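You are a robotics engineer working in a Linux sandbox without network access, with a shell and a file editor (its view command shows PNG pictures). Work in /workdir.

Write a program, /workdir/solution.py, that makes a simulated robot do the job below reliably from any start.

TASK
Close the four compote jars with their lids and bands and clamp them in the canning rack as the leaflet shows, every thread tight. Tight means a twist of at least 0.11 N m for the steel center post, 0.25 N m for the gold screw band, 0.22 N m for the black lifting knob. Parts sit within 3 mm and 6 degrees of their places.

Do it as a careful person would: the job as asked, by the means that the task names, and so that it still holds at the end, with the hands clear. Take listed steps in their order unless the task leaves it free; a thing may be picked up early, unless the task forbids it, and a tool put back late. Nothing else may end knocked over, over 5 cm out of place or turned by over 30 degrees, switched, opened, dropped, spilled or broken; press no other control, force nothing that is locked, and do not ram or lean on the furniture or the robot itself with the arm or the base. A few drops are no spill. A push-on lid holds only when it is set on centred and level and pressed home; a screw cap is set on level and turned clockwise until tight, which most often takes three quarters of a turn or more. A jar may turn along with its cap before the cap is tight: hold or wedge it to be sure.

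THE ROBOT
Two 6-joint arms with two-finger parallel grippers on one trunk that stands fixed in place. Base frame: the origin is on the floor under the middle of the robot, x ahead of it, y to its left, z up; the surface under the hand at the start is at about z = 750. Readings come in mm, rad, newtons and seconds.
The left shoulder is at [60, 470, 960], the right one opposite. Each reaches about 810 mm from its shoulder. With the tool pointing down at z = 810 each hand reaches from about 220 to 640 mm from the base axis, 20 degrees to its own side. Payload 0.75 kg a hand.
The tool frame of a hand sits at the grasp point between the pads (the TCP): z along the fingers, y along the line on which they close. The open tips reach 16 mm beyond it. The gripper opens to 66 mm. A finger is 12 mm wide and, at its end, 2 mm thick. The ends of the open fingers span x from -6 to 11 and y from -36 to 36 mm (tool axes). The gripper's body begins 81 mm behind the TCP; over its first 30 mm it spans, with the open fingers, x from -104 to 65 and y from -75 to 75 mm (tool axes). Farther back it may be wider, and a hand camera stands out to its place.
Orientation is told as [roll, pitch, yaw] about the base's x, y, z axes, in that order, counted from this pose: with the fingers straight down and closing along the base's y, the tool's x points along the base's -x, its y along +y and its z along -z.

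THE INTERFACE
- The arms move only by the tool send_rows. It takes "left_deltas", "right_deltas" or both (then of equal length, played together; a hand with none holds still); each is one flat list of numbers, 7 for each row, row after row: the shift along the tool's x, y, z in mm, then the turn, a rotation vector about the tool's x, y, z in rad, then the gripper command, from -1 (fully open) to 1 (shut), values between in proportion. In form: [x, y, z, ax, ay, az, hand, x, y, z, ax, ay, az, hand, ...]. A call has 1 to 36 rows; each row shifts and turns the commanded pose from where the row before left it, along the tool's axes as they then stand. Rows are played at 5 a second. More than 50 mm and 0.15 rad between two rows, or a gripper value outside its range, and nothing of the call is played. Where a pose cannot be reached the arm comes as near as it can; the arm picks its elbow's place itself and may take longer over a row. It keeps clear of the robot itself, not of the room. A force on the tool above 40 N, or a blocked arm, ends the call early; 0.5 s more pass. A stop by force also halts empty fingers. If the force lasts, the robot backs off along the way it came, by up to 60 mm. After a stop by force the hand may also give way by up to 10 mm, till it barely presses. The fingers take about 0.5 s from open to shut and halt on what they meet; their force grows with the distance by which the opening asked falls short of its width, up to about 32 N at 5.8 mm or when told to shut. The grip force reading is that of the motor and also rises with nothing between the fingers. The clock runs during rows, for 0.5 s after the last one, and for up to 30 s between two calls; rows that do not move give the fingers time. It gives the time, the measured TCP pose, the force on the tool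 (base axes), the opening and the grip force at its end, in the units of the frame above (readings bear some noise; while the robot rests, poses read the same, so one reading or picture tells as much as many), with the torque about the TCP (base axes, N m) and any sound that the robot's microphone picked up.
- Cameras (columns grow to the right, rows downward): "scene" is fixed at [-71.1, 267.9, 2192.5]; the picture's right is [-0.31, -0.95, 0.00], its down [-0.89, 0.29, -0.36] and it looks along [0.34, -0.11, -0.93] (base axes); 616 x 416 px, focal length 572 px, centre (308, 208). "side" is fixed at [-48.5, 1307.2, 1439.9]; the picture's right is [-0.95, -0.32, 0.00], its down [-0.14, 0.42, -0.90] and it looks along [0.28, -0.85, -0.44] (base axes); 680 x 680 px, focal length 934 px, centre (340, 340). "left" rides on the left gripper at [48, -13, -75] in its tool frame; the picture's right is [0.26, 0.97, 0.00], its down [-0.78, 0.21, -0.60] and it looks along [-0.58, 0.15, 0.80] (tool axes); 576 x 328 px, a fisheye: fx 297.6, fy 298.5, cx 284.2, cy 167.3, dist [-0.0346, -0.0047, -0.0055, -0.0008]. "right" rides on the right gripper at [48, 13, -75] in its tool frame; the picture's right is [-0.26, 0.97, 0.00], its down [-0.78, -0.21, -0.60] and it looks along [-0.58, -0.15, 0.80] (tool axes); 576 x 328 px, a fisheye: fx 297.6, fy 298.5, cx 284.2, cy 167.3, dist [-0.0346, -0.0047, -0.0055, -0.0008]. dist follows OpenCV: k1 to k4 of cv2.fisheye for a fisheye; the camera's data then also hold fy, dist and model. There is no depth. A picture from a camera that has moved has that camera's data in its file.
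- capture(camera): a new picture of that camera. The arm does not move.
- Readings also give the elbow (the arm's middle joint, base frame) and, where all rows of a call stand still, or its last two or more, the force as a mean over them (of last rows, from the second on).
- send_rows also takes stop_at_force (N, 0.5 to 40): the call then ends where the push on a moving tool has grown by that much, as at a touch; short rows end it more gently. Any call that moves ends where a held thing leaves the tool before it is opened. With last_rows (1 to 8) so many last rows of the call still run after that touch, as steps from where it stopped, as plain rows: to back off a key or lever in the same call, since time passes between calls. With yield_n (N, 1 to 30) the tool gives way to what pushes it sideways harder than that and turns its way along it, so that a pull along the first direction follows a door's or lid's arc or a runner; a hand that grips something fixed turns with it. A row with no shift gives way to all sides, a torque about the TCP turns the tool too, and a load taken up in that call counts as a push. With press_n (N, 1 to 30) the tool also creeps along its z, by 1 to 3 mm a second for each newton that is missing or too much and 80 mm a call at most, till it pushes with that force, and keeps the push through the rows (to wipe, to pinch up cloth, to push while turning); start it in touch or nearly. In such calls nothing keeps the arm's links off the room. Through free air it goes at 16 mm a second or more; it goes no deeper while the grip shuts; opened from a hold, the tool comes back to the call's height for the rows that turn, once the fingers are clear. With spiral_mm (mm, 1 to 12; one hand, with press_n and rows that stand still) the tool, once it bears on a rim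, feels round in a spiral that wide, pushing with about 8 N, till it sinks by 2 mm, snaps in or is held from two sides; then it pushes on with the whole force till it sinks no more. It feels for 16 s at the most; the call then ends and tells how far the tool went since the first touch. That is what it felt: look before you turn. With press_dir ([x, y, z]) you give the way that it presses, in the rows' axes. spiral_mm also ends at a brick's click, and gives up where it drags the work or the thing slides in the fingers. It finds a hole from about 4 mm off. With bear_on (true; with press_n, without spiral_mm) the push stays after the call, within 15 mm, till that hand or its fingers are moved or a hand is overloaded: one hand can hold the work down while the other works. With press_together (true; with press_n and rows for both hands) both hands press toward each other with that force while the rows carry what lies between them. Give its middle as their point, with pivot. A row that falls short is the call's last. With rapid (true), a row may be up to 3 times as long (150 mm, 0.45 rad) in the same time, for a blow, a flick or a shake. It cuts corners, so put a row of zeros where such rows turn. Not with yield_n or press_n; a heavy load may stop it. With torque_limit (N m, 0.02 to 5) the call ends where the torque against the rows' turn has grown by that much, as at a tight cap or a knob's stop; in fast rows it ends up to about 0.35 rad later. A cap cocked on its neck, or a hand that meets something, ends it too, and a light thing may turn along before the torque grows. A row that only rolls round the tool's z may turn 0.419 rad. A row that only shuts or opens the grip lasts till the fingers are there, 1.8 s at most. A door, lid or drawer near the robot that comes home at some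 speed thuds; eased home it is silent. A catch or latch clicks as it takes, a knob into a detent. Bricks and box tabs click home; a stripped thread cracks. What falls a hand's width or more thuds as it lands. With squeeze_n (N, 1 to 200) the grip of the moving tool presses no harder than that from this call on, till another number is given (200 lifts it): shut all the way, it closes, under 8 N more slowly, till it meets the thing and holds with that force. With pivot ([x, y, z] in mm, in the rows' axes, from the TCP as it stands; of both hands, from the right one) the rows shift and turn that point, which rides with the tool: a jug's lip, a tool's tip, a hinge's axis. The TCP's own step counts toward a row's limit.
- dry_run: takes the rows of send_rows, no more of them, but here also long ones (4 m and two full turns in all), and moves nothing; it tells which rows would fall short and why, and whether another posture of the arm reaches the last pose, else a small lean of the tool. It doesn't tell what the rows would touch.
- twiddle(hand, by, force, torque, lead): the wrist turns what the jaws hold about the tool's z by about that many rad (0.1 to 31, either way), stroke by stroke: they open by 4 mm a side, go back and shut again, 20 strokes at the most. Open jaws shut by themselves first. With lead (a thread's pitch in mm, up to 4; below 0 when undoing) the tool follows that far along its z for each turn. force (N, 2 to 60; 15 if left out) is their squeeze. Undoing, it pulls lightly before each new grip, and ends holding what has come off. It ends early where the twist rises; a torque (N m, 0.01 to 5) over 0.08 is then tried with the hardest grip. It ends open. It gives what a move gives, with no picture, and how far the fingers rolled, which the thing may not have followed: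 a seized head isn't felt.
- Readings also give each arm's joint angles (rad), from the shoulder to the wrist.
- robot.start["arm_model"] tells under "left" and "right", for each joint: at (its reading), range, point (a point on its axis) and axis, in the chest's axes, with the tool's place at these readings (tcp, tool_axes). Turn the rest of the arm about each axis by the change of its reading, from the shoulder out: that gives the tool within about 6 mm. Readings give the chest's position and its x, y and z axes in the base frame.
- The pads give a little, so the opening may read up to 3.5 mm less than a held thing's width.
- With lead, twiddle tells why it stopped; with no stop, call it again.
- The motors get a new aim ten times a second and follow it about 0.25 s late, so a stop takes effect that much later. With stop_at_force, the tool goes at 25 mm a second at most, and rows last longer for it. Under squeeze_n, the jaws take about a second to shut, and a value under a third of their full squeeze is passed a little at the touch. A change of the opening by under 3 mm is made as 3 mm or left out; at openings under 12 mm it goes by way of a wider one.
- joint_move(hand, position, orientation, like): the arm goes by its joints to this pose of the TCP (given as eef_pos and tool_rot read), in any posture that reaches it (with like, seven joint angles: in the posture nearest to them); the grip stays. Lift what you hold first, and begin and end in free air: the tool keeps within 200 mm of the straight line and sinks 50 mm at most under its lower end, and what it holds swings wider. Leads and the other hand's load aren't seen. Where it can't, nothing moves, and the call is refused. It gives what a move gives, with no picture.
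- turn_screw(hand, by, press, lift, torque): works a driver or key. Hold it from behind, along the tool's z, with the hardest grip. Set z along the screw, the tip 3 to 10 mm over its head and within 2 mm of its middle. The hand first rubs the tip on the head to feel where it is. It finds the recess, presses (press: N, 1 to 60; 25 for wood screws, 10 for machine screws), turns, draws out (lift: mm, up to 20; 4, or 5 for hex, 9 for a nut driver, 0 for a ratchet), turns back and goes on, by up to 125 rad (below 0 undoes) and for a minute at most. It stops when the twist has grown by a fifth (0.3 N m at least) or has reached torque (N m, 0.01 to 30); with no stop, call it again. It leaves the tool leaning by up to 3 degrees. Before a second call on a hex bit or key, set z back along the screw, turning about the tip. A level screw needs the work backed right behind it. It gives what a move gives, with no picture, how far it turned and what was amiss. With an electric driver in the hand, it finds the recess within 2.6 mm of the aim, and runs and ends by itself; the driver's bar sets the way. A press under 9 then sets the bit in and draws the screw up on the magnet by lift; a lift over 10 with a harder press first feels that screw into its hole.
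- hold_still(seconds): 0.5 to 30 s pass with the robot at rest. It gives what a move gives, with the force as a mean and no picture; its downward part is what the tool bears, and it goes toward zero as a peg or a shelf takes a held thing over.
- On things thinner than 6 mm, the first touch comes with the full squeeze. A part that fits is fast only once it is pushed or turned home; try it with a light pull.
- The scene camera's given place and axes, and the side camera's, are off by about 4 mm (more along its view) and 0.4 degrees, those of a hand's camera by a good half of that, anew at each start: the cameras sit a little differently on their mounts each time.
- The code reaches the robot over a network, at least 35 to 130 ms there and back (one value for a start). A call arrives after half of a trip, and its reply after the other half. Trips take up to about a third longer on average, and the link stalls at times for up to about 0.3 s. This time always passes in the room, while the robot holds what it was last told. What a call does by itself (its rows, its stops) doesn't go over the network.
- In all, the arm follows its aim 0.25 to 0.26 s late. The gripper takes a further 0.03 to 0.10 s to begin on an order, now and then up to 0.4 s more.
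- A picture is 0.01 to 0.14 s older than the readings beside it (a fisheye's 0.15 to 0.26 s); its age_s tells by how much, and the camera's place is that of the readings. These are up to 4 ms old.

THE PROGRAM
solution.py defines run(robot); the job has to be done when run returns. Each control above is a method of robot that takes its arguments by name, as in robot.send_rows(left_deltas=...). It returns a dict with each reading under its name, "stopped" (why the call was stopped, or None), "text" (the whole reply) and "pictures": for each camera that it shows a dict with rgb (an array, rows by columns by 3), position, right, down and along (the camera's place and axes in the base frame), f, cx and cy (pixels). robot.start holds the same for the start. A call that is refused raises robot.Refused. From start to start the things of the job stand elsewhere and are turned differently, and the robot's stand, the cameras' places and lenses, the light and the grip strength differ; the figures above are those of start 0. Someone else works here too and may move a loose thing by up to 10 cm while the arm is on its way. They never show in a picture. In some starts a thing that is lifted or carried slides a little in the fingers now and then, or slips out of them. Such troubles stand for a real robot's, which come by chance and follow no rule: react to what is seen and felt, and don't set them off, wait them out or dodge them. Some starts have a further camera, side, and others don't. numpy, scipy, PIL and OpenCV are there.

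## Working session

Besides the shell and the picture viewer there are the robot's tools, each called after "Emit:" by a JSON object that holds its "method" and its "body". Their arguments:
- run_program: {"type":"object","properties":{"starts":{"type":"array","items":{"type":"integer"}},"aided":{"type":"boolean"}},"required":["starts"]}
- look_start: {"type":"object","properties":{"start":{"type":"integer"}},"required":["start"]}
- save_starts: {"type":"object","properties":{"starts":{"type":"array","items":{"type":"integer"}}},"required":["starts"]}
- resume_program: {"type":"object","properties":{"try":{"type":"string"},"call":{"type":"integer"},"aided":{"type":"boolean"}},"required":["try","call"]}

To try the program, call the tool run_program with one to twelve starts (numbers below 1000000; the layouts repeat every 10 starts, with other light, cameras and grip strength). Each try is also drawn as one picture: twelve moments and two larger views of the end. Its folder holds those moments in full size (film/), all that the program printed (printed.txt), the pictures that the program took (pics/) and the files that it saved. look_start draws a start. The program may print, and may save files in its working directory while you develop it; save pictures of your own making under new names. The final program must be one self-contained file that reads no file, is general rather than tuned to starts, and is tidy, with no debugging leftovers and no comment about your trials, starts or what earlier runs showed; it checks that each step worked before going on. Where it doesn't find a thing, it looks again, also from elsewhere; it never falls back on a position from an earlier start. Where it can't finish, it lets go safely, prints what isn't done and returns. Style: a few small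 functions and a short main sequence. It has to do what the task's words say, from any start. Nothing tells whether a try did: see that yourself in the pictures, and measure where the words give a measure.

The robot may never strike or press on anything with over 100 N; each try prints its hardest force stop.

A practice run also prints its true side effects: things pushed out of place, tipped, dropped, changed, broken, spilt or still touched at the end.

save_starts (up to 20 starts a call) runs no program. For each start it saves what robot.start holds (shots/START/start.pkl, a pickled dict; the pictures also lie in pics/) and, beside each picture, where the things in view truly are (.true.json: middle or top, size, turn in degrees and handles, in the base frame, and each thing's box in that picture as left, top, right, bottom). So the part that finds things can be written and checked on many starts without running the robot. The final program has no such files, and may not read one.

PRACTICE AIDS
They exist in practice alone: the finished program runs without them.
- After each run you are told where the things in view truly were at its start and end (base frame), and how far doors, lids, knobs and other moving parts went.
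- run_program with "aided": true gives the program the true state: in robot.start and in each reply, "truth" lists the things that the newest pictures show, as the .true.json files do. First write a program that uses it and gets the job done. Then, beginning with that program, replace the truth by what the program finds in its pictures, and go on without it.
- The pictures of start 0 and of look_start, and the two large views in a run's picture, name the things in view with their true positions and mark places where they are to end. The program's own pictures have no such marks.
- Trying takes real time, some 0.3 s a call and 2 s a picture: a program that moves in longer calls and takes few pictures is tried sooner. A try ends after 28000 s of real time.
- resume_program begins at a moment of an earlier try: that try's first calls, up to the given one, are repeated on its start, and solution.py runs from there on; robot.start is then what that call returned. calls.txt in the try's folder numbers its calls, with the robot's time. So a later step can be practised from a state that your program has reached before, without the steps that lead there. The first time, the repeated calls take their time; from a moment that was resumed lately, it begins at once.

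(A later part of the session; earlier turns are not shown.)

View /workdir/tmp/a.png

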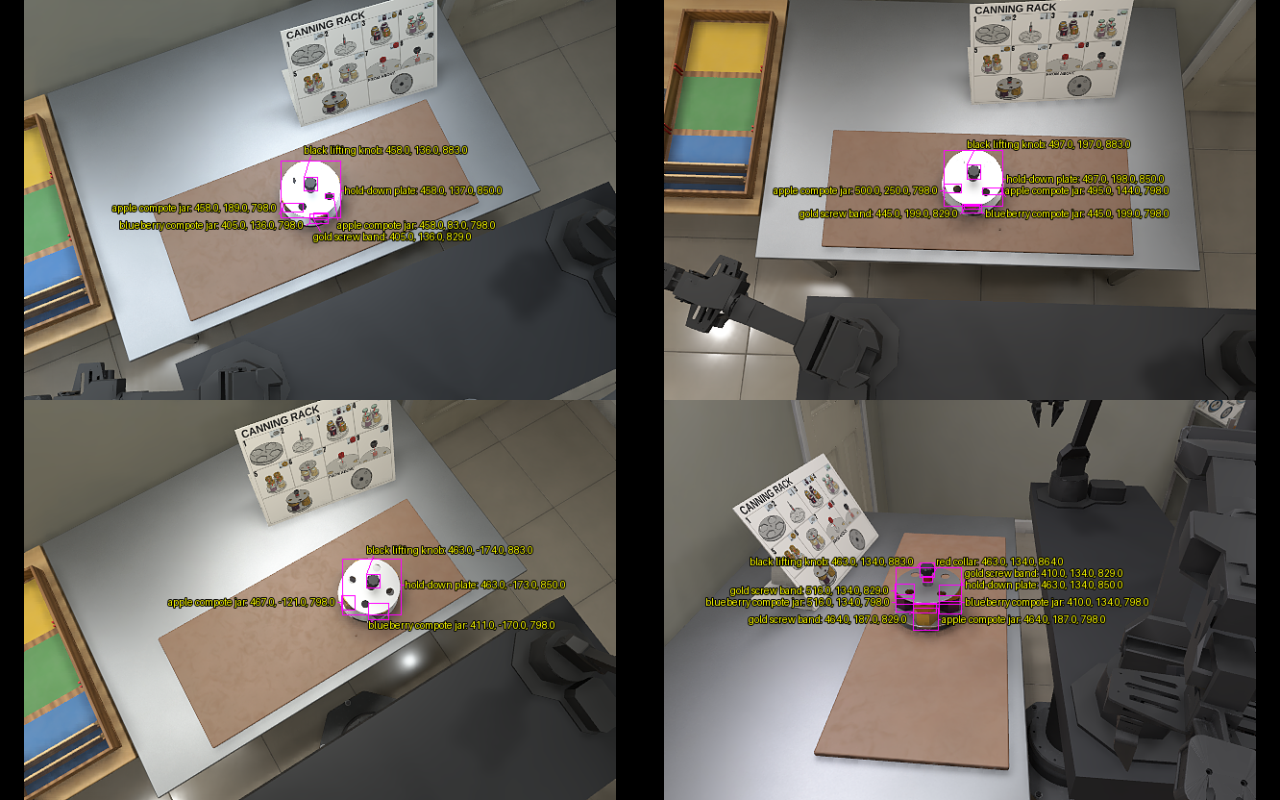

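Emit:
{"method": "run_program", "body": {"starts": [140,141,142,143,144,145,146,147,148,149]}}

```text
start 140: the program ran to its end; ended at 2245 s after 1334 calls; force stops 0; side effects: none; picture: runs/032_start140/film.png
truly, at the start (base frame, mm): apple compote jar middle [665.0, 163.0, 775.0], turned -96.0 degrees; glass jar lid middle [439.0, -73.0, 769.0], turned 128.0 degrees; blueberry compote jar middle [374.0, 544.0, 793.0], turned -70.0 degrees; glass jar lid middle [260.0, 181.0, 765.0], turned -81.0 degrees; apple compote jar middle [414.0, 300.0, 793.0], turned 28.0 degrees; glass jar lid middle [284.0, -42.0, 769.0], turned 140.0 degrees; blueberry compote jar middle [326.0, 285.0, 793.0], turned 56.0 degrees; glass jar lid middle [284.0, -254.0, 769.0], turned 3.0 degrees; hold-down plate middle [570.0, 380.0, 769.0], turned 67.0 degrees; red collar middle [279.0, 16.0, 768.0], turned 108.0 degrees; steel center post middle [328.0, 70.0, 810.0], turned -90.0 degrees; gold screw band middle [511.0, -141.0, 772.0], turned 88.0 degrees; gold screw band middle [542.0, -250.0, 772.0], turned -64.0 degrees; gold screw band middle [364.0, -15.0, 772.0], turned -99.0 degrees; gold screw band middle [341.0, -180.0, 772.0], turned 64.0 degrees; black lifting knob middle [572.0, -124.0, 774.0], turned 73.0 degrees
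truly, at the end (base frame, mm): apple compote jar middle [462.0, 82.0, 798.0], turned -91.0 degrees; glass jar lid middle [408.0, 133.0, 830.0], turned 177.0 degrees; blueberry compote jar middle [513.0, 137.0, 798.0], turned 119.0 degrees; glass jar lid middle [513.0, 136.0, 830.0], turned -32.0 degrees; apple compote jar middle [459.0, 188.0, 798.0], turned -31.0 degrees; glass jar lid middle [458.0, 188.0, 830.0], turned 170.0 degrees; blueberry compote jar middle [408.0, 133.0, 798.0], turned -1.0 degrees; glass jar lid middle [462.0, 82.0, 830.0], turned 115.0 degrees; hold-down plate middle [460.0, 135.0, 850.0], turned 91.0 degrees; red collar middle [460.0, 135.0, 864.0], turned 170.0 degrees; steel center post middle [461.0, 135.0, 830.0], turned 32.0 degrees; gold screw band middle [408.0, 133.0, 829.0], turned 136.0 degrees; gold screw band middle [462.0, 82.0, 829.0], turned -154.0 degrees; gold screw band middle [513.0, 137.0, 829.0], turned -91.0 degrees; gold screw band middle [459.0, 188.0, 829.0], turned 0.0 degrees; black lifting knob middle [461.0, 135.0, 883.0], turned 98.0 degrees
the jar has slid in the fingers: trying again
The jars are closed and clamped in the rack.

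start 141: the program ran to its end; ended at 2188 s after 1311 calls; force stops 0; side effects: none; picture: runs/032_start141/film.png
truly, at the start (base frame, mm): apple compote jar middle [282.0, 340.0, 793.0], turned 81.0 degrees; glass jar lid middle [260.0, 118.0, 765.0], turned -123.0 degrees; blueberry compote jar middle [297.0, 263.0, 793.0], turned 95.0 degrees; glass jar lid middle [296.0, -159.0, 769.0], turned -87.0 degrees; apple compote jar middle [291.0, 468.0, 793.0], turned 3.0 degrees; glass jar lid middle [542.0, -189.0, 769.0], turned -26.0 degrees; blueberry compote jar middle [540.0, 270.0, 793.0], turned -104.0 degrees; glass jar lid middle [502.0, -273.0, 769.0], turned 74.0 degrees; hold-down plate middle [521.0, 460.0, 769.0], turned -139.0 degrees; red collar middle [525.0, 12.0, 768.0], turned -18.0 degrees; steel center post middle [328.0, 70.0, 810.0], turned -90.0 degrees; gold screw band middle [421.0, -92.0, 772.0], turned -105.0 degrees; gold screw band middle [283.0, -304.0, 768.0], turned 0.0 degrees; gold screw band middle [418.0, -176.0, 772.0], turned -90.0 degrees; gold screw band middle [363.0, -271.0, 772.0], turned 25.0 degrees; black lifting knob middle [427.0, -6.0, 774.0], turned 0.0 degrees
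truly, at the end (base frame, mm): apple compote jar middle [455.0, 84.0, 798.0], turned 146.0 degrees; glass jar lid middle [509.0, 136.0, 830.0], turned 153.0 degrees; blueberry compote jar middle [509.0, 136.0, 798.0], turned -3.0 degrees; glass jar lid middle [457.0, 189.0, 830.0], turned -61.0 degrees; apple compote jar middle [457.0, 190.0, 798.0], turned -34.0 degrees; glass jar lid middle [403.0, 137.0, 830.0], turned 18.0 degrees; blueberry compote jar middle [403.0, 138.0, 798.0], turned -64.0 degrees; glass jar lid middle [455.0, 84.0, 830.0], turned -129.0 degrees; hold-down plate middle [456.0, 137.0, 850.0], turned 179.0 degrees; red collar middle [456.0, 137.0, 864.0], turned -13.0 degrees; steel center post middle [456.0, 137.0, 830.0], turned 30.0 degrees; gold screw band middle [509.0, 136.0, 829.0], turned -121.0 degrees; gold screw band middle [455.0, 84.0, 829.0], turned 28.0 degrees; gold screw band middle [457.0, 190.0, 829.0], turned -129.0 degrees; gold screw band middle [403.0, 138.0, 829.0], turned 46.0 degrees; black lifting knob middle [456.0, 137.0, 883.0], turned 117.0 degrees
The jars are closed and clamped in the rack.

start 142: the program ran to its end; ended at 1950 s after 1223 calls; force stops 0; side effects: none; picture: runs/032_start142/film.png
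truly, at the start (base frame, mm): apple compote jar middle [470.0, 295.0, 793.0], turned -84.0 degrees; glass jar lid middle [335.0, -253.0, 769.0], turned -20.0 degrees; blueberry compote jar middle [340.0, -62.0, 793.0], turned -115.0 degrees; glass jar lid middle [478.0, -250.0, 769.0], turned 145.0 degrees; apple compote jar middle [357.0, 267.0, 793.0], turned -68.0 degrees; glass jar lid middle [310.0, -366.0, 765.0], turned -1.0 degrees; blueberry compote jar middle [483.0, 42.0, 793.0], turned -164.0 degrees; glass jar lid middle [352.0, -491.0, 769.0], turned -148.0 degrees; hold-down plate middle [646.0, 172.0, 769.0], turned 4.0 degrees; red collar middle [397.0, -266.0, 768.0], turned -168.0 degrees; steel center post middle [378.0, -180.0, 810.0], turned -90.0 degrees; gold screw band middle [564.0, -409.0, 772.0], turned 40.0 degrees; gold screw band middle [564.0, -500.0, 772.0], turned 19.0 degrees; gold screw band middle [419.0, -399.0, 772.0], turned 114.0 degrees; gold screw band middle [468.0, -504.0, 772.0], turned -90.0 degrees; black lifting knob middle [566.0, -328.0, 774.0], turned -148.0 degrees
truly, at the end (base frame, mm): apple compote jar middle [477.0, -216.0, 798.0], turned -152.0 degrees; glass jar lid middle [423.0, -164.0, 830.0], turned -64.0 degrees; blueberry compote jar middle [530.0, -163.0, 798.0], turned -2.0 degrees; glass jar lid middle [477.0, -217.0, 830.0], turned 157.0 degrees; apple compote jar middle [476.0, -110.0, 798.0], turned 148.0 degrees; glass jar lid middle [529.0, -163.0, 830.0], turned -9.0 degrees; blueberry compote jar middle [424.0, -164.0, 798.0], turned 118.0 degrees; glass jar lid middle [476.0, -111.0, 830.0], turned 180.0 degrees; hold-down plate middle [477.0, -163.0, 850.0], turned -89.0 degrees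; red collar middle [477.0, -163.0, 864.0], turned 163.0 degrees; steel center post middle [477.0, -163.0, 830.0], turned 31.0 degrees; gold screw band middle [477.0, -216.0, 829.0], turned 73.0 degrees; gold screw band middle [424.0, -164.0, 829.0], turned -28.0 degrees; gold screw band middle [530.0, -163.0, 829.0], turned 53.0 degrees; gold screw band middle [476.0, -110.0, 829.0], turned -53.0 degrees; black lifting knob middle [477.0, -163.0, 883.0], turned -90.0 degrees
The jars are closed and clamped in the rack.

start 143: the program ran to its end; ended at 2195 s after 1378 calls; force stops 0; side effects: none; picture: runs/032_start143/film.png
truly, at the start (base frame, mm): apple compote jar middle [481.0, 287.0, 793.0], turned 119.0 degrees; glass jar lid middle [270.0, 73.0, 769.0], turned 132.0 degrees; blueberry compote jar middle [322.0, 252.0, 793.0], turned 99.0 degrees; glass jar lid middle [381.0, -39.0, 769.0], turned -1.0 degrees; apple compote jar middle [371.0, 517.0, 793.0], turned -88.0 degrees; glass jar lid middle [331.0, -150.0, 769.0], turned 95.0 degrees; blueberry compote jar middle [655.0, 251.0, 781.0], turned 97.0 degrees; glass jar lid middle [342.0, -269.0, 769.0], turned 108.0 degrees; hold-down plate middle [549.0, 453.0, 769.0], turned -57.0 degrees; red collar middle [258.0, 136.0, 762.0], turned 63.0 degrees; steel center post middle [328.0, 70.0, 810.0], turned -90.0 degrees; gold screw band middle [272.0, -4.0, 772.0], turned -96.0 degrees; gold screw band middle [457.0, -48.0, 772.0], turned -122.0 degrees; gold screw band middle [417.0, -134.0, 772.0], turned 107.0 degrees; gold screw band middle [519.0, -271.0, 772.0], turned 15.0 degrees; black lifting knob middle [582.0, -154.0, 774.0], turned -62.0 degrees
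truly, at the end (base frame, mm): apple compote jar middle [462.0, 80.0, 798.0], turned -154.0 degrees; glass jar lid middle [516.0, 131.0, 830.0], turned -116.0 degrees; blueberry compote jar middle [516.0, 131.0, 798.0], turned -4.0 degrees; glass jar lid middle [464.0, 186.0, 830.0], turned 24.0 degrees; apple compote jar middle [464.0, 186.0, 798.0], turned -154.0 degrees; glass jar lid middle [411.0, 133.0, 830.0], turned 122.0 degrees; blueberry compote jar middle [410.0, 134.0, 798.0], turned 56.0 degrees; glass jar lid middle [462.0, 80.0, 830.0], turned -114.0 degrees; hold-down plate middle [464.0, 132.0, 850.0], turned -90.0 degrees; red collar middle [463.0, 132.0, 864.0], turned 133.0 degrees; steel center post middle [463.0, 133.0, 830.0], turned 28.0 degrees; gold screw band middle [516.0, 131.0, 829.0], turned -70.0 degrees; gold screw band middle [410.0, 134.0, 829.0], turned -89.0 degrees; gold screw band middle [464.0, 186.0, 829.0], turned 8.0 degrees; gold screw band middle [462.0, 80.0, 829.0], turned -66.0 degrees; black lifting knob middle [463.0, 133.0, 883.0], turned -51.0 degrees
the lid has slipped out: trying again
The jars are closed and clamped in the rack.

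start 144: the program ran to its end; ended at 2183 s after 1350 calls; force stops 0; side effects: none; picture: runs/032_start144/film.png
truly, at the start (base frame, mm): apple compote jar middle [488.0, 130.0, 793.0], turned -80.0 degrees; glass jar lid middle [307.0, -27.0, 764.0], turned 20.0 degrees; blueberry compote jar middle [428.0, 214.0, 793.0], turned -157.0 degrees; glass jar lid middle [461.0, -179.0, 769.0], turned 103.0 degrees; apple compote jar middle [333.0, 369.0, 793.0], turned -119.0 degrees; glass jar lid middle [347.0, -405.0, 769.0], turned 11.0 degrees; blueberry compote jar middle [377.0, 107.0, 793.0], turned -130.0 degrees; glass jar lid middle [309.0, -195.0, 765.0], turned 171.0 degrees; hold-down plate middle [549.0, 342.0, 769.0], turned 90.0 degrees; red collar middle [308.0, -105.0, 762.0], turned -155.0 degrees; steel center post middle [378.0, -80.0, 810.0], turned -90.0 degrees; gold screw band middle [547.0, -388.0, 772.0], turned 146.0 degrees; gold screw band middle [452.0, -274.0, 772.0], turned 17.0 degrees; gold screw band middle [455.0, -354.0, 772.0], turned 1.0 degrees; gold screw band middle [544.0, -257.0, 772.0], turned 161.0 degrees; black lifting knob middle [611.0, -285.0, 774.0], turned 5.0 degrees
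truly, at the end (base frame, mm): apple compote jar middle [467.0, -110.0, 798.0], turned 149.0 degrees; glass jar lid middle [469.0, -216.0, 830.0], turned 79.0 degrees; blueberry compote jar middle [415.0, -164.0, 798.0], turned -122.0 degrees; glass jar lid middle [467.0, -110.0, 830.0], turned 20.0 degrees; apple compote jar middle [469.0, -216.0, 798.0], turned -151.0 degrees; glass jar lid middle [521.0, -162.0, 830.0], turned -12.0 degrees; blueberry compote jar middle [521.0, -162.0, 798.0], turned -61.0 degrees; glass jar lid middle [415.0, -165.0, 830.0], turned -134.0 degrees; hold-down plate middle [467.0, -163.0, 850.0], turned -88.0 degrees; red collar middle [468.0, -162.0, 864.0], turned 25.0 degrees; steel center post middle [468.0, -163.0, 830.0], turned 31.0 degrees; gold screw band middle [415.0, -164.0, 829.0], turned 80.0 degrees; gold screw band middle [521.0, -162.0, 829.0], turned -65.0 degrees; gold screw band middle [467.0, -110.0, 829.0], turned 30.0 degrees; gold screw band middle [469.0, -216.0, 829.0], turned -172.0 degrees; black lifting knob middle [468.0, -163.0, 883.0], turned 99.0 degrees
the band has moved: trying again
The jars are closed and clamped in the rack.

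start 145: the program ran to its end; ended at 2211 s after 1299 calls; force stops 0; side effects: none; picture: runs/032_start145/film.png
truly, at the start (base frame, mm): apple compote jar middle [597.0, 298.0, 793.0], turned -20.0 degrees; glass jar lid middle [259.0, 57.0, 765.0], turned 26.0 degrees; blueberry compote jar middle [428.0, 298.0, 793.0], turned 114.0 degrees; glass jar lid middle [260.0, 171.0, 765.0], turned -155.0 degrees; apple compote jar middle [326.0, 523.0, 793.0], turned 25.0 degrees; glass jar lid middle [545.0, -179.0, 769.0], turned 19.0 degrees; blueberry compote jar middle [294.0, 342.0, 793.0], turned 89.0 degrees; glass jar lid middle [323.0, -297.0, 765.0], turned 79.0 degrees; hold-down plate middle [499.0, 448.0, 769.0], turned -99.0 degrees; red collar middle [370.0, -38.0, 768.0], turned -124.0 degrees; steel center post middle [328.0, 70.0, 810.0], turned -90.0 degrees; gold screw band middle [456.0, 0.0, 772.0], turned -102.0 degrees; gold screw band middle [260.0, -100.0, 770.0], turned -1.0 degrees; gold screw band middle [514.0, -265.0, 772.0], turned 159.0 degrees; gold screw band middle [451.0, -157.0, 772.0], turned -171.0 degrees; black lifting knob middle [272.0, -32.0, 774.0], turned -137.0 degrees
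truly, at the end (base frame, mm): apple compote jar middle [461.0, 83.0, 798.0], turned 26.0 degrees; glass jar lid middle [464.0, 189.0, 830.0], turned -87.0 degrees; blueberry compote jar middle [409.0, 137.0, 798.0], turned 176.0 degrees; glass jar lid middle [515.0, 135.0, 830.0], turned -76.0 degrees; apple compote jar middle [464.0, 189.0, 798.0], turned -34.0 degrees; glass jar lid middle [410.0, 136.0, 830.0], turned 72.0 degrees; blueberry compote jar middle [515.0, 134.0, 798.0], turned -64.0 degrees; glass jar lid middle [461.0, 83.0, 830.0], turned -97.0 degrees; hold-down plate middle [462.0, 136.0, 850.0], turned -91.0 degrees; red collar middle [462.0, 135.0, 864.0], turned -81.0 degrees; steel center post middle [462.0, 136.0, 830.0], turned 28.0 degrees; gold screw band middle [464.0, 189.0, 829.0], turned -156.0 degrees; gold screw band middle [515.0, 134.0, 829.0], turned -52.0 degrees; gold screw band middle [461.0, 83.0, 829.0], turned 77.0 degrees; gold screw band middle [409.0, 137.0, 829.0], turned -119.0 degrees; black lifting knob middle [462.0, 136.0, 883.0], turned -64.0 degrees
The jars are closed and clamped in the rack.

start 146: the program ran to its end; ended at 2324 s after 1364 calls; force stops 0; side effects: none; picture: runs/032_start146/film.png
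truly, at the start (base frame, mm): apple compote jar middle [329.0, 104.0, 793.0], turned 117.0 degrees; glass jar lid middle [358.0, -362.0, 769.0], turned 23.0 degrees; blueberry compote jar middle [352.0, 316.0, 793.0], turned -66.0 degrees; glass jar lid middle [432.0, -189.0, 769.0], turned 165.0 degrees; apple compote jar middle [331.0, 416.0, 793.0], turned 149.0 degrees; glass jar lid middle [321.0, -189.0, 769.0], turned -91.0 degrees; blueberry compote jar middle [365.0, 231.0, 793.0], turned -164.0 degrees; glass jar lid middle [609.0, -308.0, 769.0], turned -102.0 degrees; hold-down plate middle [545.0, 254.0, 769.0], turned 113.0 degrees; red collar middle [359.0, -299.0, 768.0], turned -112.0 degrees; steel center post middle [378.0, -30.0, 810.0], turned -90.0 degrees; gold screw band middle [623.0, -98.0, 772.0], turned -96.0 degrees; gold screw band middle [564.0, -375.0, 772.0], turned 90.0 degrees; gold screw band middle [480.0, -405.0, 768.0], turned 104.0 degrees; gold screw band middle [559.0, -212.0, 772.0], turned -100.0 degrees; black lifting knob middle [536.0, -298.0, 774.0], turned 31.0 degrees
truly, at the end (base frame, mm): apple compote jar middle [427.0, 62.0, 798.0], turned -95.0 degrees; glass jar lid middle [376.0, 116.0, 830.0], turned 168.0 degrees; blueberry compote jar middle [482.0, 114.0, 798.0], turned 175.0 degrees; glass jar lid middle [430.0, 168.0, 830.0], turned 168.0 degrees; apple compote jar middle [430.0, 168.0, 798.0], turned 85.0 degrees; glass jar lid middle [482.0, 113.0, 830.0], turned -16.0 degrees; blueberry compote jar middle [376.0, 117.0, 798.0], turned 175.0 degrees; glass jar lid middle [427.0, 62.0, 830.0], turned -47.0 degrees; hold-down plate middle [428.0, 116.0, 850.0], turned 178.0 degrees; red collar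 middle [428.0, 116.0, 864.0], turned -94.0 degrees; steel center post middle [429.0, 115.0, 830.0], turned 30.0 degrees; gold screw band middle [482.0, 114.0, 829.0], turned -40.0 degrees; gold screw band middle [427.0, 62.0, 829.0], turned 156.0 degrees; gold screw band middle [376.0, 117.0, 829.0], turned 86.0 degrees; gold screw band middle [430.0, 168.0, 829.0], turned 114.0 degrees; black lifting knob middle [429.0, 115.0, 883.0], turned -167.0 degrees
the jar has moved: trying again
The jars are closed and clamped in the rack.

start 147: the program ran to its end; ended at 2197 s after 1380 calls; force stops 0; side effects: none; picture: runs/032_start147/film.png
truly, at the start (base frame, mm): apple compote jar middle [319.0, -196.0, 793.0], turned -178.0 degrees; glass jar lid middle [440.0, 12.0, 769.0], turned 124.0 degrees; blueberry compote jar middle [410.0, 129.0, 793.0], turned -113.0 degrees; glass jar lid middle [360.0, -94.0, 769.0], turned 159.0 degrees; apple compote jar middle [320.0, 143.0, 793.0], turned -37.0 degrees; glass jar lid middle [536.0, -492.0, 769.0], turned 4.0 degrees; blueberry compote jar middle [492.0, 220.0, 793.0], turned -157.0 degrees; glass jar lid middle [350.0, -505.0, 769.0], turned 108.0 degrees; hold-down plate middle [651.0, 171.0, 769.0], turned -54.0 degrees; red collar middle [525.0, -347.0, 768.0], turned 13.0 degrees; steel center post middle [378.0, -180.0, 810.0], turned -90.0 degrees; gold screw band middle [508.0, -279.0, 772.0], turned 163.0 degrees; gold screw band middle [313.0, -312.0, 771.0], turned -89.0 degrees; gold screw band middle [592.0, -428.0, 772.0], turned -88.0 degrees; gold screw band middle [466.0, -458.0, 772.0], turned -176.0 degrees; black lifting knob middle [580.0, -331.0, 774.0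], turned 60.0 degrees
truly, at the end (base frame, mm): apple compote jar middle [473.0, -79.0, 798.0], turned 56.0 degrees; glass jar lid middle [416.0, -168.0, 830.0], turned 63.0 degrees; blueberry compote jar middle [490.0, -152.0, 798.0], turned -95.0 degrees; glass jar lid middle [472.0, -79.0, 830.0], turned -20.0 degrees; apple compote jar middle [417.0, -169.0, 798.0], turned -65.0 degrees; glass jar lid middle [400.0, -96.0, 830.0], turned -1.0 degrees; blueberry compote jar middle [400.0, -96.0, 798.0], turned 145.0 degrees; glass jar lid middle [490.0, -152.0, 830.0], turned 102.0 degrees; hold-down plate middle [445.0, -123.0, 850.0], turned 147.0 degrees; red collar middle [445.0, -123.0, 864.0], turned -5.0 degrees; steel center post middle [445.0, -124.0, 830.0], turned 89.0 degrees; gold screw band middle [400.0, -96.0, 829.0], turned 60.0 degrees; gold screw band middle [490.0, -152.0, 829.0], turned 175.0 degrees; gold screw band middle [417.0, -169.0, 829.0], turned -83.0 degrees; gold screw band middle [473.0, -79.0, 829.0], turned -172.0 degrees; black lifting knob middle [445.0, -124.0, 883.0], turned 156.0 degrees
the post is not seen between the fingers: trying again
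the post is not on its seat: trying again
The jars are closed and clamped in the rack.

start 148: the program ran to its end; ended at 2123 s after 1255 calls; force stops 0; side effects: none; picture: runs/032_start148/film.png
truly, at the start (base frame, mm): apple compote jar middle [653.0, 405.0, 793.0], turned -156.0 degrees; glass jar lid middle [312.0, -198.0, 766.0], turned -98.0 degrees; blueberry compote jar middle [526.0, 528.0, 793.0], turned -6.0 degrees; glass jar lid middle [595.0, -86.0, 769.0], turned -179.0 degrees; apple compote jar middle [347.0, 202.0, 793.0], turned 36.0 degrees; glass jar lid middle [626.0, 35.0, 769.0], turned -156.0 degrees; blueberry compote jar middle [367.0, 391.0, 793.0], turned -142.0 degrees; glass jar lid middle [325.0, -107.0, 769.0], turned -164.0 degrees; hold-down plate middle [381.0, 598.0, 769.0], turned 87.0 degrees; red collar middle [466.0, 332.0, 768.0], turned -144.0 degrees; steel center post middle [378.0, 120.0, 810.0], turned -90.0 degrees; gold screw band middle [470.0, 10.0, 772.0], turned 9.0 degrees; gold screw band middle [338.0, 50.0, 772.0], turned 96.0 degrees; gold screw band middle [414.0, -138.0, 772.0], turned 82.0 degrees; gold screw band middle [516.0, -200.0, 772.0], turned 104.0 degrees; black lifting knob middle [588.0, -178.0, 774.0], turned -61.0 degrees
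truly, at the end (base frame, mm): apple compote jar middle [486.0, 141.0, 798.0], turned 147.0 degrees; glass jar lid middle [487.0, 248.0, 830.0], turned 119.0 degrees; blueberry compote jar middle [433.0, 195.0, 798.0], turned -3.0 degrees; glass jar lid middle [486.0, 142.0, 830.0], turned -82.0 degrees; apple compote jar middle [487.0, 247.0, 798.0], turned 27.0 degrees; glass jar lid middle [433.0, 195.0, 830.0], turned 125.0 degrees; blueberry compote jar middle [539.0, 194.0, 798.0], turned 57.0 degrees; glass jar lid middle [539.0, 194.0, 830.0], turned 11.0 degrees; hold-down plate middle [486.0, 195.0, 850.0], turned 90.0 degrees; red collar middle [486.0, 195.0, 864.0], turned -130.0 degrees; steel center post middle [486.0, 194.0, 830.0], turned 29.0 degrees; gold screw band middle [487.0, 247.0, 829.0], turned -87.0 degrees; gold screw band middle [539.0, 194.0, 829.0], turned 103.0 degrees; gold screw band middle [433.0, 195.0, 829.0], turned 123.0 degrees; gold screw band middle [486.0, 141.0, 829.0], turned 18.0 degrees; black lifting knob middle [486.0, 194.0, 883.0], turned 133.0 degrees
The jars are closed and clamped in the rack.

start 149: the program ran to its end; ended at 2553 s after 1488 calls; force stops 0; side effects: none; picture: runs/032_start149/film.png
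truly, at the start (base frame, mm): apple compote jar middle [464.0, 112.0, 793.0], turned -64.0 degrees; glass jar lid middle [310.0, -344.0, 765.0], turned 51.0 degrees; blueberry compote jar middle [350.0, 240.0, 793.0], turned -84.0 degrees; glass jar lid middle [309.0, -52.0, 764.0], turned 122.0 degrees; apple compote jar middle [595.0, 117.0, 793.0], turned 44.0 degrees; glass jar lid middle [623.0, -330.0, 769.0], turned -36.0 degrees; blueberry compote jar middle [369.0, 334.0, 793.0], turned 113.0 degrees; glass jar lid middle [346.0, -226.0, 769.0], turned 91.0 degrees; hold-down plate middle [593.0, 344.0, 769.0], turned 139.0 degrees; red collar middle [568.0, -144.0, 768.0], turned 114.0 degrees; steel center post middle [378.0, -80.0, 810.0], turned -90.0 degrees; gold screw band middle [468.0, -170.0, 772.0], turned -90.0 degrees; gold screw band middle [427.0, -280.0, 772.0], turned -124.0 degrees; gold screw band middle [574.0, -232.0, 772.0], turned -161.0 degrees; gold screw band middle [324.0, -448.0, 767.0], turned 93.0 degrees; black lifting knob middle [540.0, -453.0, 763.0], turned -95.0 degrees
truly, at the end (base frame, mm): apple compote jar middle [464.0, -112.0, 798.0], turned 148.0 degrees; glass jar lid middle [517.0, -164.0, 830.0], turned 165.0 degrees; blueberry compote jar middle [518.0, -164.0, 798.0], turned -2.0 degrees; glass jar lid middle [411.0, -166.0, 830.0], turned -153.0 degrees; apple compote jar middle [466.0, -218.0, 798.0], turned -32.0 degrees; glass jar lid middle [466.0, -217.0, 830.0], turned -23.0 degrees; blueberry compote jar middle [412.0, -166.0, 798.0], turned 118.0 degrees; glass jar lid middle [464.0, -111.0, 830.0], turned 17.0 degrees; hold-down plate middle [464.0, -165.0, 850.0], turned 1.0 degrees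; red collar middle [464.0, -165.0, 864.0], turned 74.0 degrees; steel center post middle [465.0, -165.0, 830.0], turned 31.0 degrees; gold screw band middle [412.0, -166.0, 829.0], turned -178.0 degrees; gold screw band middle [464.0, -112.0, 829.0], turned -114.0 degrees; gold screw band middle [466.0, -218.0, 829.0], turned -132.0 degrees; gold screw band middle [518.0, -164.0, 829.0], turned 54.0 degrees; black lifting knob middle [465.0, -165.0, 883.0], turned 44.0 degrees
the plate has slipped out: trying again
the knob has slid in the fingers: trying again
the knob is not where it was seen
The jars are closed and clamped in the rack.
```

```bash
cd /workdir && ls runs | tail -15 && ls runs/032_start147 && cat runs/032_start147/printed.txt && diff solution.py tmp/final_031.py && echo same
```

```text
031_start135
031_start136
031_start137
031_start138
031_start139
032_start140
032_start141
032_start142
032_start143
032_start144
032_start145
032_start146
032_start147
032_start148
032_start149
calls.txt
film
film.png
pics
printed.txt
solution.py
the post is not seen between the fingers: trying again
the post is not on its seat: trying again
The jars are closed and clamped in the rack.
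same
```

View /workdir/runs/032_start147/film.png

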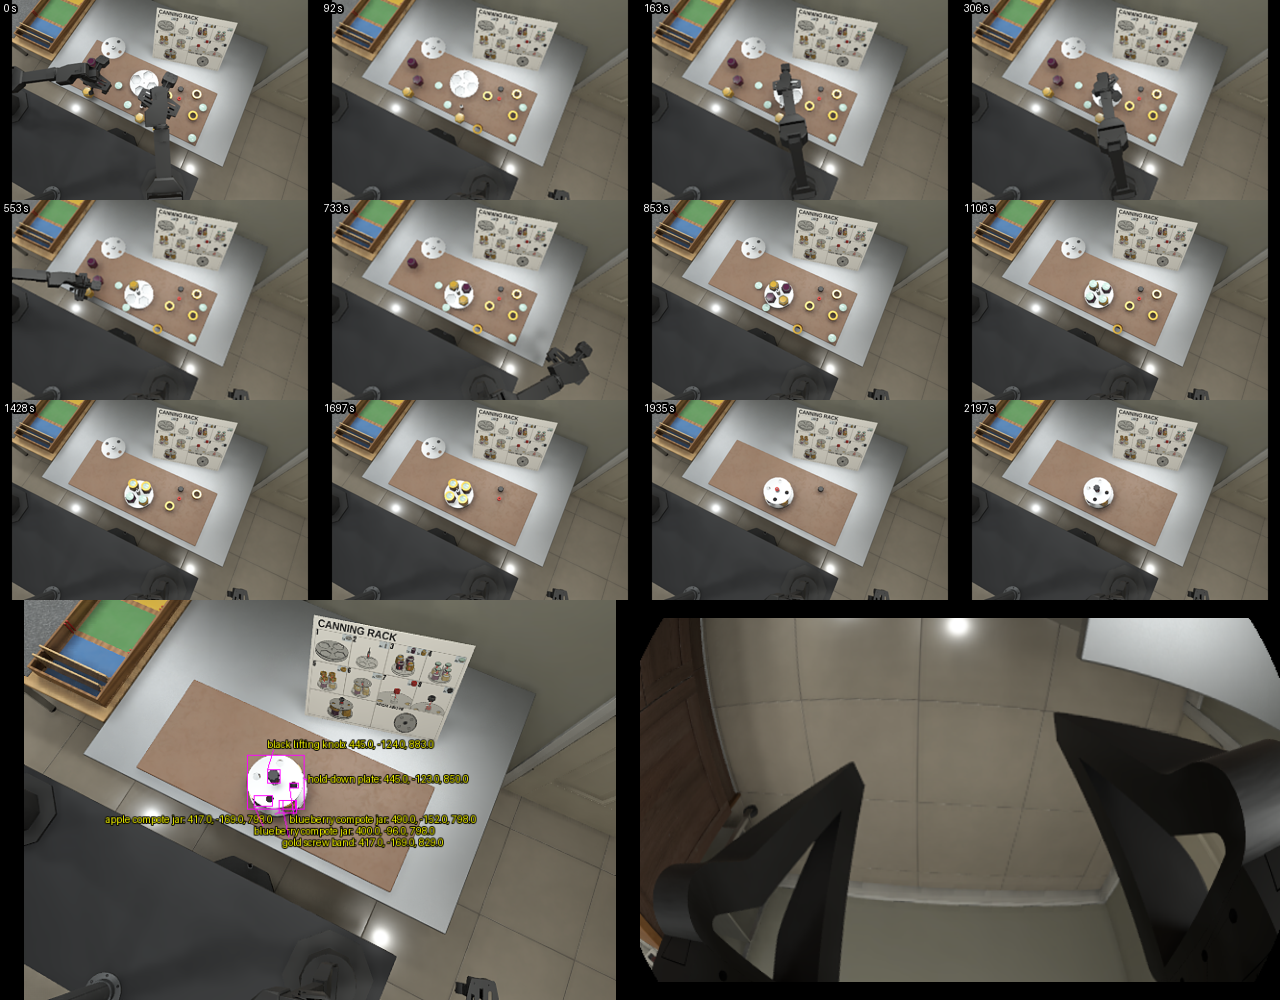

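```bash
cd /workdir && head -130 runs/032_start147/calls.txt | cut -c1-200; ls runs/032_start147/pics | grep png | head -70 | tr '\n' ' '; cat tmp/mp.py
```

```text
1 0.9 s joint_move
2 8.7 s send_rows
3 9.5 s joint_move
4 13.9 s send_rows
5 14.0 s capture
6 15.7 s joint_move
7 23.5 s send_rows
8 24.8 s send_rows
9 25.9 s hold_still
10 26.0 s capture
11 31.4 s send_rows
12 32.5 s hold_still
13 32.5 s capture
14 36.4 s send_rows
15 37.4 s hold_still
16 37.5 s capture
17 41.1 s send_rows
18 42.2 s hold_still
19 42.3 s capture
20 50.3 s send_rows
21 55.9 s send_rows
22 56.7 s joint_move
23 64.5 s send_rows
24 67.7 s send_rows
25 68.7 s hold_still
26 68.8 s capture
27 73.9 s send_rows
28 74.9 s hold_still
29 75.0 s capture
30 78.7 s send_rows
31 79.7 s hold_still
32 79.8 s capture
33 83.4 s send_rows
34 84.5 s hold_still
35 84.5 s capture
36 91.9 s send_rows
37 92.2 s capture
38 93.4 s capture
39 95.4 s joint_move
40 101.0 s send_rows
41 102.0 s hold_still
42 102.1 s capture
43 104.6 s send_rows
44 105.6 s hold_still
45 105.7 s capture
46 107.0 s send_rows
47 108.1 s send_rows
48 109.7 s send_rows
49 111.1 s send_rows
50 112.4 s send_rows
51 113.8 s send_rows
52 115.2 s send_rows
53 116.5 s send_rows
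54 119.5 s send_rows
55 120.6 s hold_still
56 120.7 s capture
57 122.1 s send_rows
58 123.0 s send_rows
59 124.1 s send_rows
60 125.5 s send_rows
61 126.3 s send_rows
62 127.5 s send_rows
63 128.8 s send_rows
64 134.3 s send_rows
65 134.3 s capture
66 136.8 s joint_move
67 144.4 s send_rows
68 145.4 s hold_still
69 145.5 s capture
70 146.8 s send_rows
71 147.8 s send_rows
72 148.9 s send_rows
73 149.9 s send_rows
74 151.3 s send_rows
75 152.6 s send_rows
76 153.6 s send_rows
77 155.0 s send_rows
78 156.3 s send_rows
79 157.7 s send_rows
80 158.7 s send_rows
81 160.1 s send_rows
82 162.6 s send_rows
83 163.4 s send_rows
84 164.6 s send_rows
85 165.9 s send_rows
86 169.6 s send_rows
87 170.6 s hold_still
88 170.7 s capture
89 175.5 s send_rows
90 176.6 s hold_still
91 176.6 s capture
92 180.2 s send_rows
93 181.3 s hold_still
94 181.5 s capture
95 185.1 s send_rows
96 186.1 s hold_still
97 186.2 s capture
98 193.0 s send_rows
99 193.6 s capture
100 194.7 s capture
101 196.6 s joint_move
102 202.2 s send_rows
103 203.2 s hold_still
104 203.3 s capture
105 205.3 s send_rows
106 206.3 s hold_still
107 206.4 s capture
108 207.6 s send_rows
109 209.6 s send_rows
110 210.6 s send_rows
111 211.9 s send_rows
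112 219.1 s send_rows
113 220.1 s hold_still
114 220.2 s capture
115 221.4 s send_rows
116 222.5 s hold_still
117 222.5 s capture
118 223.8 s send_rows
119 224.9 s send_rows
120 225.9 s send_rows
121 227.5 s send_rows
122 228.5 s hold_still
123 228.6 s capture
124 230.1 s send_rows
125 231.6 s send_rows
126 233.0 s send_rows
127 234.2 s send_rows
128 235.3 s send_rows
129 236.3 s send_rows
130 237.5 s send_rows
000_left.png 000_right.png 000_scene.png 000_side.png 007_scene.png 013_left.png 017_left.png 021_left.png 024_left.png 034_right.png 038_right.png 042_right.png 045_right.png 048_scene.png 049_scene.png 054_right.png 057_right.png 071_right.png 082_scene.png 087_right.png 1009_right.png 1020_right.png 1033_right.png 1045_right.png 1047_scene.png 1051_right.png 1054_right.png 1064_right.png 1068_right.png 1082_right.png 108_right.png 1090_right.png 1099_right.png 1109_right.png 1125_right.png 112_right.png 1138_right.png 1141_right.png 1143_scene.png 1147_left.png 1150_left.png 1153_left.png 115_right.png 1171_left.png 1179_left.png 1182_left.png 1188_right.png 1192_right.png 1195_right.png 119_right.png 1206_right.png 1215_right.png 1218_right.png 121_scene.png 1226_right.png 122_scene.png 1230_right.png 1248_right.png 1250_scene.png 1254_right.png 1257_right.png 1264_right.png 1267_right.png 126_right.png 1289_right.png 1291_scene.png 1295_right.png 1298_right.png 1308_right.png 130_right.png import sys,cv2,numpy as np,glob
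run,cols,scale=sys.argv[1],int(sys.argv[2]),float(sys.argv[3]);ims=[]
for n in sys.argv[4:]:
    f=glob.glob(f'/workdir/runs/{run}/pics/{int(n):03d}_*.png')[0];im=cv2.resize(cv2.imread(f),(int(576*scale),int(328*scale)),interpolation=cv2.INTER_AREA)
    cv2.putText(im,n,(4,16),0,0.55,(0,255,255),2);ims.append(im)
while len(ims)%cols: ims.append(0*ims[0])
cv2.imwrite('/workdir/tmp/a.png',np.vstack([np.hstack(ims[i:i+cols]) for i in range(0,len(ims),cols)]))
```

```bash
cd /workdir && grep -n "^def \|^class \|^    def " solution.py
```

```text
28:def rot(v):
32:def rotvec(R):
36:def rot_y(a):
40:def rot_z(a):
44:def pose(p=(0, 0, 0), R=np.eye(3)):
53:def wrap(a, period=2*np.pi):
57:def unit(v):
61:def apply(T, P):
65:def nudge(d):
69:def offset(T):
73:def lift(T, height):
77:def swing(a, b):
83:class Arm:
86:    def __init__(self, robot, side):
94:    def reset(self):
98:    def forearm(self, q):
103:    def forward(self, q):
108:    def jacobian(self, q):
112:    def with_wrist(self, q, R):
116:    def inverse(self, T):
123:    def allows(self, T):
127:    def within_reach(self, T):
134:    def upright(self, p, spin=0.0):
139:    def note(self, reply):
150:    def q(self):
154:    def tool(self):
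158:    def lever(self):
161:    def play(self, aims, rest=1, **options):
183:    def follow(self, path, free=True, **options):
194:    def learn(self, way):
209:    def line(self, A, B, step=30):
223:    def go(self, *stops, step=30, **options):
227:    def trace(self, poses, **options):
230:    def solve(self, T, depth, slack):
243:    def step(self, T, depth=12.0):
247:    def sink(self, height):
251:    def settle(self, T, depth=12.0, within=0.7, short=(-1.3, 1.3)):
269:    def press(self, newtons):
275:    def relax(self):
279:    def roll(self, angles, **options):
284:    def twist(self, end, torque):
296:    def resists(self, torque):
300:    def open(self, gap=66.0):
304:    def shut(self):
311:def slopes(rgb):
316:def edge_maps(slope):
323:def colours(rgb):
329:class View:
330:    def __init__(self, picture):
346:    def pixels(self, X):
354:    def sample(self, image, uv, blend=cv2.INTER_LINEAR):
361:    def sees(self, uv):
364:    def edges_within(self, slack):
371:    def cover(self, P):
377:    def ignore(self, group, T):
383:    def trace(self, X, D):
388:    def match(self, uv, normal, span):
408:def outline(solid, r):
419:def solid_edges(solid, eye):
444:def hidden(shape, P, eye, margin=-0.5):
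465:def edges(group, T, screens=()):
484:def refine(views, model, W, sigma, spans=(6, 5, 4, 3, 3, 2, 2, 1.5)):
511:def slide(views, model, W, reach, slack):
530:def search(views, group, guesses, sigma, reach=0, screens=(), par=0.45):
548:def finger_edges(gap):
560:def mask_fingers(view, mount, gap):
568:def camera_mount(view, given, gap):
579:def around(radius, turn=0.0):
583:def underside(radius, z):
613:def hull(kind):
622:def resting(kind, R, place):
627:class Thing:
630:    def __init__(self, kind, T, score=1.0, places=None):
635:    def centre(self):
639:    def tilt(self):
643:    def points(self):
647:    def top(self):
651:    def radius(self):
654:    def hides(self, P, eye):
657:    def apart(self, P):
666:class Plan:
670:    def __init__(self, view, shift, area=((340, -250), (600, 350))):
683:    def at_height(self, xy, z):
686:    def kernel(self, radius):
691:    def ring(self, image, inner, outer):
697:    def rim(self, radius):
703:    def likelihood(self, name):
724:    def find(self, name, count, taken):
742:    def changes(self, before, lost, floors):
760:class Trouble(Exception):
764:def alone(kind):
768:def level(T, z):
773:def yaw(T):
777:def hand_points(gap):
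789:def clearance(T, gap, things, floor):
797:def turns(kind, tilts):
806:def screens_of(things, thing):
811:def neck_shows(views, T):
824:def right_end_up(views, kind, T):
832:def find(views, thing, things, reach):
850:class Hand(Arm):
853:    def __init__(self, robot, side):
859:    def look(self):
869:    def headroom(self, T, things, wide=22):
876:    def travel(self, T, things):
893:    def park(self, things):
899:    def check_hold(self):
907:    def views(self, thing, things):
915:    def grasps(self, thing, things, leans, inside):
941:    def grasp(self, thing, T, things):
961:    def close_on(self, thing, T):
976:    def weigh_up(self, view):
990:    def release(self):
997:    def set_down(self, W, things):
1026:def top_grip(kind):
1031:def sits(found, seat, thread=0):
1036:def is_apple(view, jar):
1044:class Job:
1045:    def __init__(self, robot):
1051:    def assembly(self):
1054:    def around(self, but=None):
1057:    def overview(self):
1069:    def survey(self):
1080:    def scout(self, kind, but):
1094:    def study_rack(self, hand):
1111:    def calibrate(self, hands):
1125:    def inside(self, xy):
1129:    def spots(self, kind, things, keep_off=()):
1137:    def plan_move(self, hand, thing, keep_off):
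1163:    def move_aside(self, hand, thing, keep_off=()):
1179:    def put_pose(self, hand, thing, T, R, place, things):
1192:    def other(self, hand):
1195:    def examine(self, thing, hand=None, twins=None):
1216:    def stands_free(self, thing):
1219:    def floors(self, xy):
1225:    def seek(self, lost):
1239:    def retrieve(self):
1256:    def fetch(self, kind):
1276:    def seats(self, thing, view):
1285:    def stack(self, seat):
1289:    def group(self):
1292:    def track(self, hand, part=None):
1304:    def prepare(self):
1314:    def stretch(self, xy):
1319:    def drag_rack(self, goal):
1337:    def bring_rack(self, reach=582):
1355:    def room(self, T, kind, seat):
1360:    def stroke(self, kind, seat):
1369:    def turned(self, kind, seat, grip):
1381:    def over(self, seat, height):
1385:    def standing(self, seat):
1389:    def lower(self, seat, step):
1404:    def rack_near(self, *poses):
1410:    def caught(self, seat, step):
1425:    def insert(self, seat, step):
1443:    def sight(self, kind, seat):
1455:    def look_again(self, kind, seat):
1466:    def regrip(self, kind, roll):
1482:    def screw(self):
1503:    def accept(self):
1521:    def missing(self):
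1525:    def fit(self):
1548:    def let_go(self):
1565:    def put_away(self, hand):
1574:    def attempt(self, action):
1588:    def withdraw(self):
1597:def run(robot):
```

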